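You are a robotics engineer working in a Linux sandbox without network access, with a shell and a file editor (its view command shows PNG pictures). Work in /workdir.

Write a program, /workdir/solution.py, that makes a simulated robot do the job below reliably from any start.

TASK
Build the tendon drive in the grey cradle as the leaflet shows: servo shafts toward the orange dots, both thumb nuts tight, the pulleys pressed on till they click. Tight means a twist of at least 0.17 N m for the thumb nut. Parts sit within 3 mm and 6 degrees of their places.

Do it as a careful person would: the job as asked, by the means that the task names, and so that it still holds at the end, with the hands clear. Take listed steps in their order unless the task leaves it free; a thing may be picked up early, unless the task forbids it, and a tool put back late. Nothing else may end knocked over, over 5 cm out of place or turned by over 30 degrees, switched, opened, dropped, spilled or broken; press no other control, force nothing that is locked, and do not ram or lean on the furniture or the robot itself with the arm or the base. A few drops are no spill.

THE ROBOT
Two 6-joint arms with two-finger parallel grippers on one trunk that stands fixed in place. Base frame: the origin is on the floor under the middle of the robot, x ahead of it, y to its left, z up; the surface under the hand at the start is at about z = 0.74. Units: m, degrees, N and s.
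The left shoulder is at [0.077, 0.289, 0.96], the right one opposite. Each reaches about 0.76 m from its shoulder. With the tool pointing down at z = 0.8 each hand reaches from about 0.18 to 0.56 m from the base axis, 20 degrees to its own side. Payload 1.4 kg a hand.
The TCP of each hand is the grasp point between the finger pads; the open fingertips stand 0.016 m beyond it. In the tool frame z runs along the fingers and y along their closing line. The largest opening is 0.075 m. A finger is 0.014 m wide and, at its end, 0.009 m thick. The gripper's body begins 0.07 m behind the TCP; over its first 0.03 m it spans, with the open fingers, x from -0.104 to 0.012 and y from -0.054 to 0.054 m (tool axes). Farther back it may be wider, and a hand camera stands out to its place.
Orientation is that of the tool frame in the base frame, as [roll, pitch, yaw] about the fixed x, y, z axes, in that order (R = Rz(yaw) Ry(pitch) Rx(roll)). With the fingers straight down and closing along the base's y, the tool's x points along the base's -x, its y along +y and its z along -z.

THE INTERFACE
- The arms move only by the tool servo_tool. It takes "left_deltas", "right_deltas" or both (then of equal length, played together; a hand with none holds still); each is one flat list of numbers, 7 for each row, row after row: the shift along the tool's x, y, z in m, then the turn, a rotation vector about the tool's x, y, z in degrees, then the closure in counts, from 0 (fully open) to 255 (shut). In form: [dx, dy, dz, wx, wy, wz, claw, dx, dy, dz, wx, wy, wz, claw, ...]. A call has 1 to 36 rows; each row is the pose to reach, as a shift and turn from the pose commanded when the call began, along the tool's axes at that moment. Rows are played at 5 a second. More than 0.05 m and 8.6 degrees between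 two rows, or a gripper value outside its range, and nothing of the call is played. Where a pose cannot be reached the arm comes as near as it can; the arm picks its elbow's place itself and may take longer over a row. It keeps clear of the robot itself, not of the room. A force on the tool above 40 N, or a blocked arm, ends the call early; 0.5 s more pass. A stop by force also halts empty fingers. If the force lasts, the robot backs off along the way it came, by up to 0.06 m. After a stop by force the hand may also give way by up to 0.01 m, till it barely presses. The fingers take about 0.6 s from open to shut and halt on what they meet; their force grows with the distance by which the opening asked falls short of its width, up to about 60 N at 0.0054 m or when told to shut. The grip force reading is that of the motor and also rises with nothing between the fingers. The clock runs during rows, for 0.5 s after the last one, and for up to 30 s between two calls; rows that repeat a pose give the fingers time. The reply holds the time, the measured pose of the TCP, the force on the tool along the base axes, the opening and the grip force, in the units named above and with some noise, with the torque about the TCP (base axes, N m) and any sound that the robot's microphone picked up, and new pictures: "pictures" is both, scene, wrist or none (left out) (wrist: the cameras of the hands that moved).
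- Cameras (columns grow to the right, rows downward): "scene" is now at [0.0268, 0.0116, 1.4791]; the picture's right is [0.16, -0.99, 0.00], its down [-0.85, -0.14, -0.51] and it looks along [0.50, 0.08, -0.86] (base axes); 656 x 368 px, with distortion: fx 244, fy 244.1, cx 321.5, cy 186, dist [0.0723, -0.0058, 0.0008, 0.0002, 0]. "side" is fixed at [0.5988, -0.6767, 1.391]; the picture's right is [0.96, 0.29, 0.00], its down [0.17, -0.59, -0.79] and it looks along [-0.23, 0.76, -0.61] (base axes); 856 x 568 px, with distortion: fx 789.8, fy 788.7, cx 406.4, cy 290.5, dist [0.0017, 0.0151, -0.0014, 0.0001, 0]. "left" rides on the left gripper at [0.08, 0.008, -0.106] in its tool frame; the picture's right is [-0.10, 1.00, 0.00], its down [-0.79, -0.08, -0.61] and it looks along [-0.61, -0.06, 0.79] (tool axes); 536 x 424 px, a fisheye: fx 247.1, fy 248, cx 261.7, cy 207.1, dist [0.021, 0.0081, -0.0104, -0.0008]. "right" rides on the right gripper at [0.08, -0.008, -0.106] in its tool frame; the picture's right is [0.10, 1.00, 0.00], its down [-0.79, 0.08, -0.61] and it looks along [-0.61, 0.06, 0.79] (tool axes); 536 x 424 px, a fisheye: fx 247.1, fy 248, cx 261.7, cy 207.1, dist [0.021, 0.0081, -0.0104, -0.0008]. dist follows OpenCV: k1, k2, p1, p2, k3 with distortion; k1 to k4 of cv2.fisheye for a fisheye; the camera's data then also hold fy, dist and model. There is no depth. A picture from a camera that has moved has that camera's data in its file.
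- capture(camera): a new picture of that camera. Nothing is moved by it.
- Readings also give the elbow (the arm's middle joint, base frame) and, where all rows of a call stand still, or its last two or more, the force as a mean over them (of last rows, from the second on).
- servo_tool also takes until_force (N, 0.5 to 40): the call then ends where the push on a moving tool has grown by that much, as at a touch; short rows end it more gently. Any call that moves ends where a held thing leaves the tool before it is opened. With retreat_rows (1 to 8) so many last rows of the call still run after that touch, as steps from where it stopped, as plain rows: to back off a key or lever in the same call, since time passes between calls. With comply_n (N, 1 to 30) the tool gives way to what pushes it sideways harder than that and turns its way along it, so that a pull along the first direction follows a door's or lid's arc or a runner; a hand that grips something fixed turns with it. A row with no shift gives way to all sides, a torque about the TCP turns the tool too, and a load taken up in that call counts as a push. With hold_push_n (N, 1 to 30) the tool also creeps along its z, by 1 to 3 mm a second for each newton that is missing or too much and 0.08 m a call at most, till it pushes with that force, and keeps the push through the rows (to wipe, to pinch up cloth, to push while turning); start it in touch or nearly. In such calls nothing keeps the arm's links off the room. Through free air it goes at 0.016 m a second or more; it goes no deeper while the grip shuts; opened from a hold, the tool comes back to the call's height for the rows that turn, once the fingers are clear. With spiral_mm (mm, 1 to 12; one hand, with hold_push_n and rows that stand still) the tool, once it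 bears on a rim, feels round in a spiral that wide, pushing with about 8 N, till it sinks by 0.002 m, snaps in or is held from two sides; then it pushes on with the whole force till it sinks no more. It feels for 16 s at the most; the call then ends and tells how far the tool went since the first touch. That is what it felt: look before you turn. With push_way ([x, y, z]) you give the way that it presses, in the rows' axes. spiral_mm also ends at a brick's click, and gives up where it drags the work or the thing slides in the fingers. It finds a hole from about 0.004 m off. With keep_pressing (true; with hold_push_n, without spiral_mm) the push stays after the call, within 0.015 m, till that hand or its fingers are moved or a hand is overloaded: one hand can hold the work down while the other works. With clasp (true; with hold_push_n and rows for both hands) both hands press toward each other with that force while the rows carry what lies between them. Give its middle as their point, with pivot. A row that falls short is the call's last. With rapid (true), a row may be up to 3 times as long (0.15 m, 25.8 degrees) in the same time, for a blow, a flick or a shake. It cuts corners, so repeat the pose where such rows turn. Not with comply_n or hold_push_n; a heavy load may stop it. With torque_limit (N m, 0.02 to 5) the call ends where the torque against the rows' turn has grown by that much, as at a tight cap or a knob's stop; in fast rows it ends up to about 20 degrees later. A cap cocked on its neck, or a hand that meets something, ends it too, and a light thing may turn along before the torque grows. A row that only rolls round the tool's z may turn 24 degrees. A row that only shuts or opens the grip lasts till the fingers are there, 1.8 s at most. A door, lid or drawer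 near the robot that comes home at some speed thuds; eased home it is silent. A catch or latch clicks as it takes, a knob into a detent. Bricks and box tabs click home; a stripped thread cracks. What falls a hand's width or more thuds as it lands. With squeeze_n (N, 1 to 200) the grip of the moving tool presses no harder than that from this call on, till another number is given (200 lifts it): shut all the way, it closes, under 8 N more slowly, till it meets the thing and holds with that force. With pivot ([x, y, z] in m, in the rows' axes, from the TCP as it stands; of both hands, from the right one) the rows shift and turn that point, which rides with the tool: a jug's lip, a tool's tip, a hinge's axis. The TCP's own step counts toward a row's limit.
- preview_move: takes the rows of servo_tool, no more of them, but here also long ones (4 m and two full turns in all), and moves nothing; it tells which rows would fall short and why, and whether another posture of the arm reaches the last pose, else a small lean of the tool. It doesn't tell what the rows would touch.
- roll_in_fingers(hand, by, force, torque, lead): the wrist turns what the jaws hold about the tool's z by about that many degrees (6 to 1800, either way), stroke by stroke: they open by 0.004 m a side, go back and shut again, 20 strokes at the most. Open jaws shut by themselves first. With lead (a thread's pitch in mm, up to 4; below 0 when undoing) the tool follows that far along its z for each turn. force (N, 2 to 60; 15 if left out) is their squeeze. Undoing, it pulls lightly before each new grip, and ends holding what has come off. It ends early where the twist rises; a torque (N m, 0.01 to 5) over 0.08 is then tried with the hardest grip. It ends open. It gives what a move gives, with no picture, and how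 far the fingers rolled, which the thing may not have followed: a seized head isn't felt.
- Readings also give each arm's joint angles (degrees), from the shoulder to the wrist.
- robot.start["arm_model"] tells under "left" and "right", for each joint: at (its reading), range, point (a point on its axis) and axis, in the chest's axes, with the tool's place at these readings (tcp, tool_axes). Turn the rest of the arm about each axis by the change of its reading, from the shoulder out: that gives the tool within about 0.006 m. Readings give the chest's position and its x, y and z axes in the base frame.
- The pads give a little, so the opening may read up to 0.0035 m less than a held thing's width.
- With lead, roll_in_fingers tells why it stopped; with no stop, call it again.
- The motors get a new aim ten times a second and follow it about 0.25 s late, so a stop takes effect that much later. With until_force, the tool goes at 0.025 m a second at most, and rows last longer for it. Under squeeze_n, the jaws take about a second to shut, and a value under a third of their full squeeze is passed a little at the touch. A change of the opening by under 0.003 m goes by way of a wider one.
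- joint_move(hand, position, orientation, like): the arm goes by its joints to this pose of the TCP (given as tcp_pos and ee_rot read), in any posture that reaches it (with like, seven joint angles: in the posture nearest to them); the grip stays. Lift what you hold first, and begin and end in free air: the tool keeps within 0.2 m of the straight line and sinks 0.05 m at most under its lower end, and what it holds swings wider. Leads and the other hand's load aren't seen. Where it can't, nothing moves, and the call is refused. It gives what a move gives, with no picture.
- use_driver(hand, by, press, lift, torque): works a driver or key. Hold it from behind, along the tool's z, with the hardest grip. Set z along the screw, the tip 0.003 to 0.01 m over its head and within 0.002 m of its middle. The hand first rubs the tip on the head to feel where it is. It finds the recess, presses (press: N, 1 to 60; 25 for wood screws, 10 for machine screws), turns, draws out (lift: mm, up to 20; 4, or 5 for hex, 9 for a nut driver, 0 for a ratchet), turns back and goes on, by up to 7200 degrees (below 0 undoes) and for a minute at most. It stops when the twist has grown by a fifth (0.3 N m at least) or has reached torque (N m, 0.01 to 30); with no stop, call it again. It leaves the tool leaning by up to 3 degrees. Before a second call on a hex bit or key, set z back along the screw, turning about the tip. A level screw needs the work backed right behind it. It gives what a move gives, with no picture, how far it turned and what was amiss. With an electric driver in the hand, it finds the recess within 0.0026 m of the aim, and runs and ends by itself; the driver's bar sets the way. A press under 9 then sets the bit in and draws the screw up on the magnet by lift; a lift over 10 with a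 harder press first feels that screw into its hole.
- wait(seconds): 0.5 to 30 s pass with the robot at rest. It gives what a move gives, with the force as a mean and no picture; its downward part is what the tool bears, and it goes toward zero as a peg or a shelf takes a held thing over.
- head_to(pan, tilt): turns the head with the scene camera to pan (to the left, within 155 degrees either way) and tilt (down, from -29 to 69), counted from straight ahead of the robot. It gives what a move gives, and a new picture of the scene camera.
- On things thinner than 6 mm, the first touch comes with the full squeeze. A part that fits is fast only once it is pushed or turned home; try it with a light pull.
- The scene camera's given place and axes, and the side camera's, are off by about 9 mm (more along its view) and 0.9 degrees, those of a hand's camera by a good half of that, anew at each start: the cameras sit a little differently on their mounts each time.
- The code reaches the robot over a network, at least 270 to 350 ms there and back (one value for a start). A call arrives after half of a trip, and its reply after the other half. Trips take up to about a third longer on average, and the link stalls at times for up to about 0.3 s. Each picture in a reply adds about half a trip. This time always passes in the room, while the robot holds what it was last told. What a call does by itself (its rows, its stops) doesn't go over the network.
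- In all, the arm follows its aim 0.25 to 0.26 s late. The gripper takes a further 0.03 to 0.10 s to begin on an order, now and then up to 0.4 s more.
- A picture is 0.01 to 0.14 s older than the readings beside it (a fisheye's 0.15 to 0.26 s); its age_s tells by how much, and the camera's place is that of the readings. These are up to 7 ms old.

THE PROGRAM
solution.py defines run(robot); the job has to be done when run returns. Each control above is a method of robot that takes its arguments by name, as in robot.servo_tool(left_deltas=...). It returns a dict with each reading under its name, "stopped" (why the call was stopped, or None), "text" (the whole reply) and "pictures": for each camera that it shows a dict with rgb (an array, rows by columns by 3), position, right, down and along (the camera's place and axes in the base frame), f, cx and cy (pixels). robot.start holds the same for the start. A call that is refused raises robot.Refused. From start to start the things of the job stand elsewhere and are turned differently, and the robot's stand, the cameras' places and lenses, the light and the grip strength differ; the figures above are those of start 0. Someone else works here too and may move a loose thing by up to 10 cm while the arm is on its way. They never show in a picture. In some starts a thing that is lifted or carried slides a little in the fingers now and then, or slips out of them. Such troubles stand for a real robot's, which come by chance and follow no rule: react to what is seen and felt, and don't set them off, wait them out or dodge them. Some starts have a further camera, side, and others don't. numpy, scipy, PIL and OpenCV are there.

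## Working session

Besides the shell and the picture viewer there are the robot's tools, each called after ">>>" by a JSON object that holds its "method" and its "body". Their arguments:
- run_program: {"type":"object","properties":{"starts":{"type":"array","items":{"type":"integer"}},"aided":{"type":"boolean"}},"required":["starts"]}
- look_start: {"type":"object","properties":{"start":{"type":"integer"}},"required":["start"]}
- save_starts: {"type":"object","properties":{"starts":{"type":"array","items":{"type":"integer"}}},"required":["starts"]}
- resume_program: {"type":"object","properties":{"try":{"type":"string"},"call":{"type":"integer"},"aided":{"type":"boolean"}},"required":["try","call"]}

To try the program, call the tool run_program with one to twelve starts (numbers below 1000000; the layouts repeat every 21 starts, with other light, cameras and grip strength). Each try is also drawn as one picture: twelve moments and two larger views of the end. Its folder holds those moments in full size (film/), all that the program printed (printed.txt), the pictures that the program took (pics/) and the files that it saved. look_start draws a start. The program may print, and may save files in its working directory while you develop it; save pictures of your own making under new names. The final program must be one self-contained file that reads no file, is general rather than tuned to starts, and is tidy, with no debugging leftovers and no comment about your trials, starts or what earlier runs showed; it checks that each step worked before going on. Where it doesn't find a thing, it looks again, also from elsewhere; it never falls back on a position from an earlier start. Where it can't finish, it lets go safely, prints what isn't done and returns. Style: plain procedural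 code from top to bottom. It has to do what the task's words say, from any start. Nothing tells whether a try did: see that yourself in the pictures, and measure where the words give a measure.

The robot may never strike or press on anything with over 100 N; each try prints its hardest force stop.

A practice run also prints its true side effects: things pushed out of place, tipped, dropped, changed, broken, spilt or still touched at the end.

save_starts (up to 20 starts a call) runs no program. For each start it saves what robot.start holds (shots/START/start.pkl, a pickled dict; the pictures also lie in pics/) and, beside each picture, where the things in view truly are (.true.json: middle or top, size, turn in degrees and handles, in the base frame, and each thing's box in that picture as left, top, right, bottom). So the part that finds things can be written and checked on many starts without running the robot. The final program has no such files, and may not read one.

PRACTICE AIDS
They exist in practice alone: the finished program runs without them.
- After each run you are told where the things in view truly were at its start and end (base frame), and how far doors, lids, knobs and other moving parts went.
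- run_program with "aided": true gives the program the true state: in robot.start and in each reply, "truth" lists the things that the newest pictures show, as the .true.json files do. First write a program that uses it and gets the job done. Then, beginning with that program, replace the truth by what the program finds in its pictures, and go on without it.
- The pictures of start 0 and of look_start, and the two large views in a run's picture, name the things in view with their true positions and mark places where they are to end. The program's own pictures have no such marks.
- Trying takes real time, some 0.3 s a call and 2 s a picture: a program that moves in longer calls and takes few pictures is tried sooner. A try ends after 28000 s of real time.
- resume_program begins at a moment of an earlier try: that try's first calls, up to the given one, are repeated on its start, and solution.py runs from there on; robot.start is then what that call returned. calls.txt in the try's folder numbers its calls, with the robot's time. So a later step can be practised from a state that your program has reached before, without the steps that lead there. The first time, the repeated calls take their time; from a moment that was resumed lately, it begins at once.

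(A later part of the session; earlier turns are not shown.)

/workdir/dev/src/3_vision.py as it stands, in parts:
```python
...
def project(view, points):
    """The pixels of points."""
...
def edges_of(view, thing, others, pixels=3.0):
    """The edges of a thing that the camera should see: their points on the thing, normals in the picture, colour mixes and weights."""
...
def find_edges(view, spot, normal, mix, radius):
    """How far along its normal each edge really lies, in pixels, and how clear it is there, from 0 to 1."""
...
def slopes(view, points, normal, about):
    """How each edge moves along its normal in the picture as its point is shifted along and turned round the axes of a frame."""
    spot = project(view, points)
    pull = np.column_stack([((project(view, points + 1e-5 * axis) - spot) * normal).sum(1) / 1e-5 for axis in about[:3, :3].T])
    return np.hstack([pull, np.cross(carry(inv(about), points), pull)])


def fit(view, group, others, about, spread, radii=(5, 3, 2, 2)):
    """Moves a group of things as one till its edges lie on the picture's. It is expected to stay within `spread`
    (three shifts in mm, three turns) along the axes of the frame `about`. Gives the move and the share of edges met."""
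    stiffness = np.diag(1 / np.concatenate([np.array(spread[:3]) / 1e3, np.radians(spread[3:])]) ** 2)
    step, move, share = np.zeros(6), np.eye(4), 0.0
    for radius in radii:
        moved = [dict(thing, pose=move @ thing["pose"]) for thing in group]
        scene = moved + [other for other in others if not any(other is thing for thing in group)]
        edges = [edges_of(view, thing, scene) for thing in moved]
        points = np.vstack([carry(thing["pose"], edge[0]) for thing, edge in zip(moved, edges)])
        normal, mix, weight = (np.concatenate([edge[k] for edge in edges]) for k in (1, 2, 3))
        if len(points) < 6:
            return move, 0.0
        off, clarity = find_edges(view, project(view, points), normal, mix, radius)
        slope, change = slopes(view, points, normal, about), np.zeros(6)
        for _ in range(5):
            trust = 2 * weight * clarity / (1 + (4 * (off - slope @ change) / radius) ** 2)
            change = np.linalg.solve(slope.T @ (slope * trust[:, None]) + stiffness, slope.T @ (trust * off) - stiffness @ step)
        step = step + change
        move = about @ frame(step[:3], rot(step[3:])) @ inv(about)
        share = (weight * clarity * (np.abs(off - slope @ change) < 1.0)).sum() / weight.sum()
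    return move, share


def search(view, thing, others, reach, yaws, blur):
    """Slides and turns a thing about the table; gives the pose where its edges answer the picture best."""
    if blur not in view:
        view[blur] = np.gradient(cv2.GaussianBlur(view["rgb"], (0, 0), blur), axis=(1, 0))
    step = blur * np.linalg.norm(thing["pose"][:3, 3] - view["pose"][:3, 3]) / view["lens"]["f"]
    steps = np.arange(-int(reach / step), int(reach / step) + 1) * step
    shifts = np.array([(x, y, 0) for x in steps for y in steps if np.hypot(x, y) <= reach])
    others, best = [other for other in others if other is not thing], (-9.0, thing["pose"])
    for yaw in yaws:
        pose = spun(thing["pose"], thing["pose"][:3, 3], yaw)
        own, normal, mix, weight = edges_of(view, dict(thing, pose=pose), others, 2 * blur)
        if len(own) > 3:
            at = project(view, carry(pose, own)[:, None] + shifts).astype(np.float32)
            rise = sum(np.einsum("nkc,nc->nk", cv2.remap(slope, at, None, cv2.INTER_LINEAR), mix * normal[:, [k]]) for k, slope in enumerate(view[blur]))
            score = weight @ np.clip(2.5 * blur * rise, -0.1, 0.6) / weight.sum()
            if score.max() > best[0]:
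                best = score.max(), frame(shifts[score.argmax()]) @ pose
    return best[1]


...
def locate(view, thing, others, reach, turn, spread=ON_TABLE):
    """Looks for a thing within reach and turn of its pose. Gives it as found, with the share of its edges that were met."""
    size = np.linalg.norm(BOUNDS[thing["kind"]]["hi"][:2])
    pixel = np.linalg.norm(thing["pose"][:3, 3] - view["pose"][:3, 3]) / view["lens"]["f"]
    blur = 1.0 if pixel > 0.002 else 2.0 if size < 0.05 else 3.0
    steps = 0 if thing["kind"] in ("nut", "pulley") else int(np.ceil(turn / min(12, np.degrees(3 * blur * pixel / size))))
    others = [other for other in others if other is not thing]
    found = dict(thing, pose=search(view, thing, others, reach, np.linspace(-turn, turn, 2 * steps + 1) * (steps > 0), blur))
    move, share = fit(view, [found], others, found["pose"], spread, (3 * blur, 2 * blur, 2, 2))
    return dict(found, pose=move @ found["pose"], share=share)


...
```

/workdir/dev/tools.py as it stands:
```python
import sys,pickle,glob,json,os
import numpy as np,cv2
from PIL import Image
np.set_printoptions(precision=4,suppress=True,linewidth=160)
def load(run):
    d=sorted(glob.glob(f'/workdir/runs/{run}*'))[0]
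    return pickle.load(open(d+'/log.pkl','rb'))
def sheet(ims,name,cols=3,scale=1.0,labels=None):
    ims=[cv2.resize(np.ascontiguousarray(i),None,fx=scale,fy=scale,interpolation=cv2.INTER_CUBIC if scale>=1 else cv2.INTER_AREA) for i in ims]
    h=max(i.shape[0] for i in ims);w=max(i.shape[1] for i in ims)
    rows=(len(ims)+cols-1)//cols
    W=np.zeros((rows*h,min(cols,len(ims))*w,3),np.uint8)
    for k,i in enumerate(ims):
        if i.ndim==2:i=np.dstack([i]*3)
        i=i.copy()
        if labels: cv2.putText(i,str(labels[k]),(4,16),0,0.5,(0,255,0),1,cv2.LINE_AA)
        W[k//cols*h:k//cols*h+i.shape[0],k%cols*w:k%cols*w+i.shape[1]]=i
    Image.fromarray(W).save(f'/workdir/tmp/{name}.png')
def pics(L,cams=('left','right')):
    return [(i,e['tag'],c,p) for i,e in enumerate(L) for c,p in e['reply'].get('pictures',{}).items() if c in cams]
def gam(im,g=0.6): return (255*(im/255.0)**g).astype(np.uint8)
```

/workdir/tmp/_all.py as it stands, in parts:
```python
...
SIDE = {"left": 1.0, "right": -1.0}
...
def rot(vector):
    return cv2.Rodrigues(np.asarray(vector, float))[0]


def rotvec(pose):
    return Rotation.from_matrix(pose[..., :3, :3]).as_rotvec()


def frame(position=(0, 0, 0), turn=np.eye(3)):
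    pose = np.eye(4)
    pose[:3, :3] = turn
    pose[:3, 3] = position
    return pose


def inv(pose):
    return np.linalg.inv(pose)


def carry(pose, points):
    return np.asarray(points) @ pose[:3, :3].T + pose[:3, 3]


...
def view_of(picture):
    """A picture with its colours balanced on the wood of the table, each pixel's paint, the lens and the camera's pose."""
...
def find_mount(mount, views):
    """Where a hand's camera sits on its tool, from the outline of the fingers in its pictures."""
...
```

View /workdir/tmp/a.png

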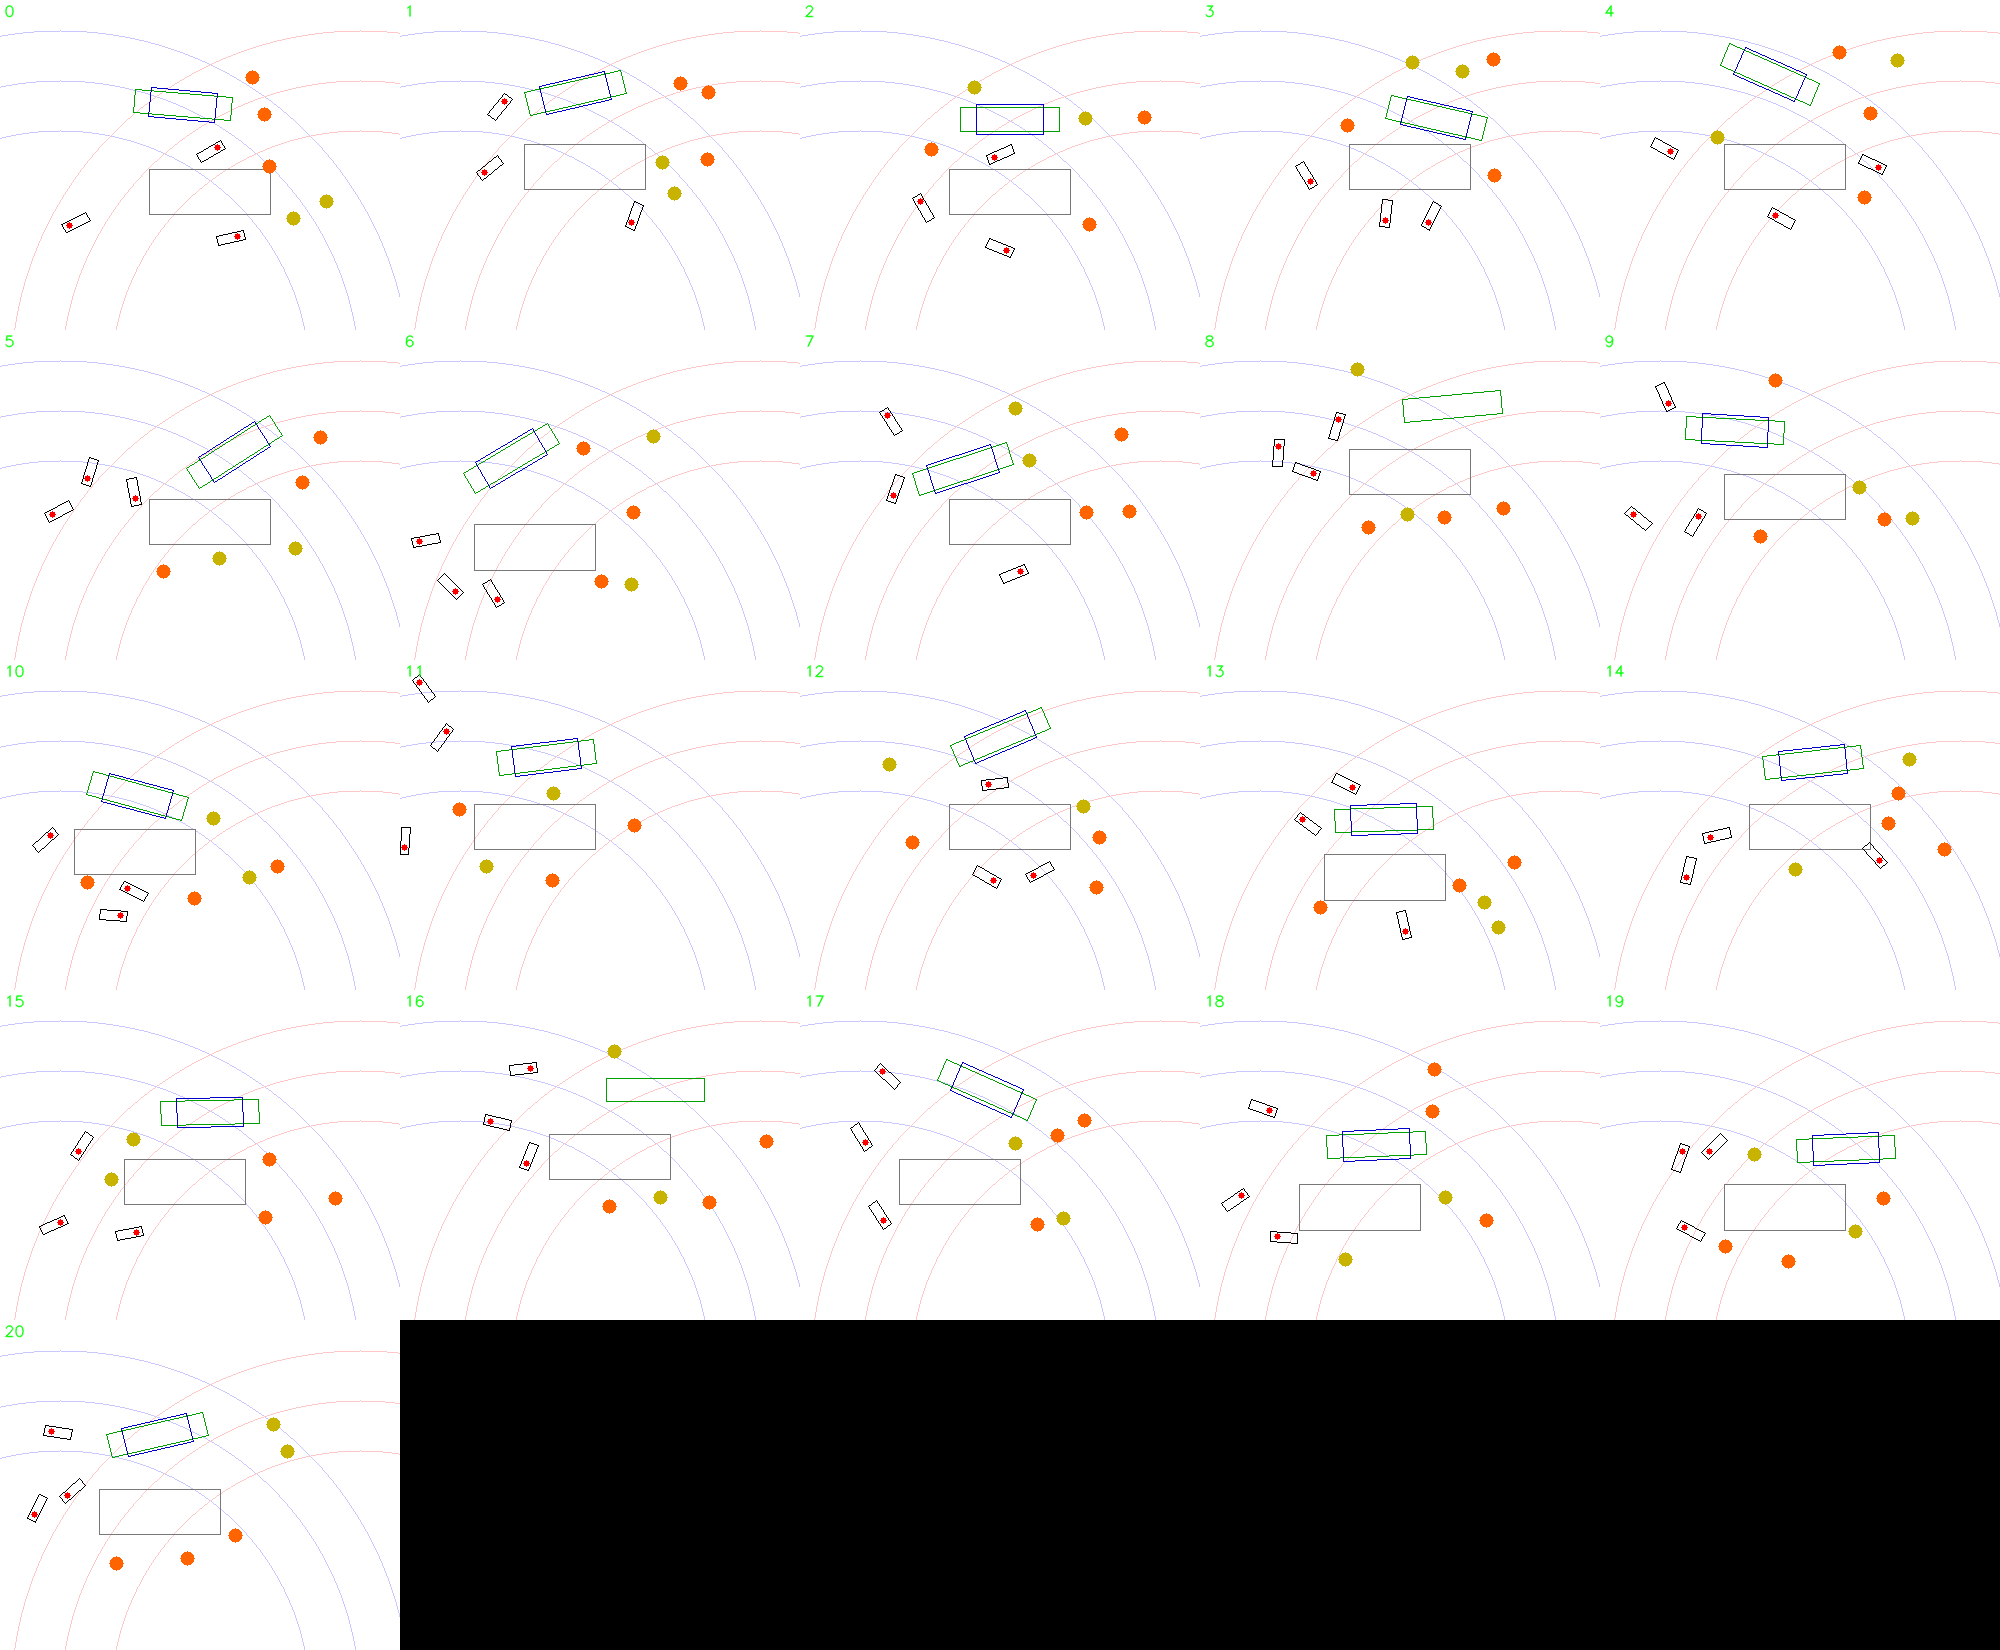

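```bash
cd /workdir; ls runs/005_start6 runs/005_start6/pics | head -30; head -5 runs/005_start6/calls.txt | cut -c1-200; cat > tmp/t19.py <<'E'
import sys;sys.path.insert(0,'/workdir/dev')
from lib import *
def read_pose(reply, hand):
    return frame(reply[hand + "_tcp_pos"], Rotation.from_euler("xyz", reply[hand + "_ee_rot"], degrees=True).as_matrix())
for s in (0,6,10,13,17,19):
    L=load(f'005_start{s}')
    for hand in SIDE:
        V=[]
        for i,tag,c,p in pics(L,(hand,)):
            r=L[i]['reply']
            if hand+'_tcp_pos' not in r: continue
            v=view_of(p);v['gap']=r[hand+'_finger_gap'];v['tag']=tag;v['given']=inv(read_pose(r,hand))@v['pose'];V.append(v)
        g=V[0]['given'];t=time.time()
        M=find_mount(g,V)
        d=lambda A,B:np.round(np.r_[(inv(A)@B)[:3,3]*1e3,np.degrees(rotvec(inv(A)@B))],1)
        print(s,hand,len(V),g[:3,3],d(g,M),'%.1f'%(time.time()-t))
        if s==0: print([(v['tag'],v['gap']) for v in V])
        for sub in (V[:1],V[0:9:3],V[2:12:4],V[-3:]): print('     ',d(M,find_mount(g,sub)),[round(v['gap']*1e3) for v in sub])
E
python3 tmp/t19.py
```

```text
runs/005_start6:
calls.txt
film
film.png
log.pkl
pics
printed.txt
solution.py

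runs/005_start6/pics:
000_left.json
000_left.png
000_right.json
000_right.png
000_scene.json
000_scene.png
000_side.json
000_side.png
001_left.json
001_left.png
002_right.json
002_right.png
003_scene.json
003_scene.png
004_left.json
004_left.png
005_left.json
005_left.png
006_left.json
006_left.png
1 1.8 s servo_tool
2 3.8 s servo_tool
3 5.3 s head_to
4 7.8 s servo_tool
5 9.8 s servo_tool
0 left 15 [ 0.0787  0.0075 -0.1067] [-5.9  3.8  7.3 -0.2  0.1  0.3] 0.7
[('start', 0.075), ('park', 0.075), ('view0', 0.075), ('view1', 0.075), ('view3', 0.075), ('view5', 0.075), ('view6', 0.075), ('view7', 0.075), ('view8', 0.075), ('view9', 0.075), ('view10', 0.075), ('from1', 0.075), ('degauss', 0.075), ('from-1', 0.075), ('degauss', 0.075)]
      [ 0.3  0.2 -0.1  0.1 -0.1 -0. ] [75]
      [ 0.2  0.  -0.   0.  -0.1  0. ] [75, 75, 75]
      [ 0.2  0.  -0.   0.  -0.1  0. ] [75, 75, 75]
      [ 0.2  0.1 -0.   0.  -0.1 -0. ] [75, 75, 75]
0 right 15 [ 0.0789 -0.0082 -0.1063] [ 1.8 -2.4 -3.8 -0.1 -0.2 -0.3] 0.5
[('start', 0.0747), ('park', 0.0747), ('view0', 0.0747), ('view1', 0.0747), ('view3', 0.0747), ('view5', 0.0747), ('view6', 0.0747), ('view7', 0.0747), ('view8', 0.0747), ('view9', 0.0747), ('view10', 0.0747), ('from1', 0.0747), ('degauss', 0.0747), ('from-1', 0.0747), ('degauss', 0.0747)]
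      [-0.2  0.1  0.1  0.1  0.1  0. ] [75]
      [-0.2  0.1  0.   0.1  0.1 -0. ] [75, 75, 75]
      [-0.1  0.1  0.   0.   0.   0. ] [75, 75, 75]
      [-0.1  0.1 -0.   0.   0.   0. ] [75, 75, 75]
6 left 17 [ 0.0793  0.0085 -0.1064] [3.  0.9 1.6 0.1 0.1 0.3] 0.5
      [-0.1 -0.1  0.  -0.   0.  -0.1] [75]
      [-0.1 -0.  -0.  -0.   0.  -0. ] [75, 75, 75]
      [-0.  -0.1  0.  -0.  -0.  -0. ] [75, 75, 75]
      [-0. -0.  0. -0. -0. -0.] [75, 75, 75]
6 right 7 [ 0.0793 -0.0072 -0.1063] [-1.6  2.4 -5.9  0.   0.1  0.3] 0.2
      [ 0.1 -0.1  0.1 -0.  -0.1 -0.1] [75]
      [ 0.1 -0.  -0.  -0.  -0.  -0. ] [75, 75, 75]
      [ 0.1 -0.1  0.  -0.  -0.  -0. ] [75, 75]
      [ 0.1 -0.1 -0.  -0.  -0.  -0. ] [75, 75, 75]
10 left 17 [ 0.0804  0.008  -0.1065] [-1.5  2.2  2.1  0.   0.  -0.3] 0.5
      [ 0.3 -0.1 -0.  -0.  -0.1  0.1] [75]
      [ 0.2 -0.  -0.  -0.  -0.1  0.1] [75, 75, 75]
      [ 0.3 -0.1  0.  -0.  -0.1  0.1] [75, 75, 75]
      [ 0.2 -0.   0.  -0.  -0.1  0.1] [75, 75, 75]
10 right 4 [ 0.0802 -0.0079 -0.1065] [ 5.4 -3.3  2.6  0.1  0.2  0.1] 0.1
      [ 0.1 -0.1 -0.  -0.  -0.1 -0. ] [75]
      [ 0.1 -0.   0.  -0.  -0.  -0. ] [75, 75]
      [ 0.1 -0.  -0.1 -0.  -0.1  0. ] [75]
      [ 0. -0. -0. -0. -0. -0.] [75, 75, 75]
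13 left 17 [ 0.0794  0.0084 -0.1064] [ 0.4 -1.7  5.9  0.2  0.5  0. ] 0.5
      [ 0.9 -0.1  0.1 -0.1 -0.4  0.1] [75]
      [ 0.7 -0.1 -0.  -0.  -0.3  0.1] [75, 75, 75]
      [ 0.7 -0.  -0.  -0.  -0.3  0.1] [75, 75, 75]
      [ 0.6 -0.1  0.1 -0.  -0.2  0.1] [75, 75, 75]
13 right 15 [ 0.0793 -0.0071 -0.1062] [-0.3  1.7 -0.5 -0.2  0.4 -0.1] 0.4
      [ 0.8  0.2  0.1  0.1 -0.3  0.1] [75]
      [ 0.6  0.1 -0.   0.1 -0.2  0.1] [75, 75, 75]
      [ 0.6  0.1 -0.   0.  -0.2  0.1] [75, 75, 75]
      [ 0.6  0.1  0.   0.1 -0.2  0.1] [75, 75, 75]
17 left 17 [ 0.0798  0.0079 -0.106 ] [ -2.5  -2.2 -11.2   0.4   0.4  -0.2] 0.5
      [ 1.  -0.6  0.2 -0.3 -0.3  0.2] [75]
      [ 0.8 -0.4  0.1 -0.2 -0.3  0.1] [75, 75, 75]
      [ 0.8 -0.4  0.1 -0.2 -0.3  0.1] [75, 75, 75]
      [ 0.7 -0.3  0.1 -0.1 -0.2  0.1] [75, 75, 75]
17 right 7 [ 0.08   -0.0075 -0.1065] [ 1.9  1.8  2.8  0.5  0.1 -0.1] 0.2
      [ 0.1 -0.5  0.1 -0.3 -0.1  0. ] [75]
      [ 0.1 -0.2  0.  -0.1 -0.   0. ] [75, 75, 75]
      [ 0.1 -0.3 -0.  -0.2 -0.   0. ] [75, 75]
      [ 0.1 -0.2  0.  -0.1 -0.   0. ] [75, 75, 75]
19 left 17 [ 0.0794  0.0082 -0.1064] [-4.8 -2.6  6.5  0.7 -0.  -0.1] 0.5
      [ 0.3 -0.7 -0.  -0.4 -0.1  0.1] [75]
      [ 0.2 -0.4 -0.  -0.2 -0.1  0.1] [75, 75, 75]
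      [ 0.2 -0.5  0.  -0.3 -0.1  0.1] [75, 75, 75]
      [ 0.2 -0.4  0.  -0.2 -0.1  0.1] [75, 75, 75]
19 right 15 [ 0.0794 -0.0071 -0.106 ] [ 5.4 -2.3 -8.9 -0.1 -0.3 -0.2] 0.4
      [-0.7  0.3  0.   0.1  0.3  0. ] [75]
      [-0.4  0.1 -0.   0.1  0.2 -0. ] [75, 75, 75]
      [-0.5  0.1  0.   0.1  0.2 -0. ] [75, 75, 75]
      [-0.5  0.1 -0.   0.1  0.2 -0. ] [75, 75, 75]
```

```bash
cd /workdir; python3 - <<'E'
import re
p='dev/src/3_vision.py';s=open(p).read()
old=s[s.index('def fit(view, group'):s.index('def search(')]
new='''def fit(views, thing, others, about, spread, radii=(5, 3, 2, 2)):
    """Moves a thing till its edges lie on those in the pictures. It is expected to stay within `spread` (three shifts
    in mm, three turns) along the axes of the frame `about`. Gives the thing as found, with the share of edges met."""
    stiffness = np.diag(1 / np.concatenate([np.array(spread[:3]) / 1e3, np.radians(spread[3:])]) ** 2)
    step, found, others = np.zeros(6), dict(thing, share=0.0), [other for other in others if other is not thing]
    for radius in radii:
        rows = []
        for view in views:
            own, normal, mix, weight = edges_of(view, found, others)
            points = carry(found["pose"], own)
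            if len(points) >= 6:
                rows.append((*find_edges(view, project(view, points), normal, mix, radius), weight, slopes(view, points, normal, about)))
        if not rows:
            return dict(thing, share=0.0)
        (off, clarity, weight, slope), change = map(np.concatenate, zip(*rows)), np.zeros(6)
        for _ in range(5):
            trust = 2 * weight * clarity / (1 + (4 * (off - slope @ change) / radius) ** 2)
            change = np.linalg.solve(slope.T @ (slope * trust[:, None]) + stiffness, slope.T @ (trust * off) - stiffness @ step)
        step = step + change
        found = dict(thing, pose=about @ frame(step[:3], rot(step[3:])) @ inv(about) @ thing["pose"],
                     share=(weight * clarity * (np.abs(off - slope @ change) < 1.0)).sum() / weight.sum())
    return found


'''
s=s.replace(old,new)
s=s.replace('''    move, share = fit(view, [found], others, found["pose"], spread, (3 * blur, 2 * blur, 2, 2))
    return dict(found, pose=move @ found["pose"], share=share)
''','''    return fit([view], found, others, found["pose"], spread, (4 * blur, 3 * blur, 2 * blur, 3, 2, 2))
''')
open(p,'w').write(s)
E
cat > tmp/t20.py <<'E'
import sys;sys.path.insert(0,'/workdir/dev')
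from lib import *
ims=[];cols=np.array([[200,160,110],[128,128,128],[255,100,0],[255,255,255],[0,0,0],[230,230,0],[0,0,255]],np.uint8)
for s in (0,13,17):
    p=pics(load(f'005_start{s}'),('scene',))[1][3];v=view_of(p)
    ims+=[p['rgb'],cols[v['paint']]]
sheet(ims,'a',cols=2,scale=1.4)
E
python3 tmp/t20.py
```

```text
(no output)
```

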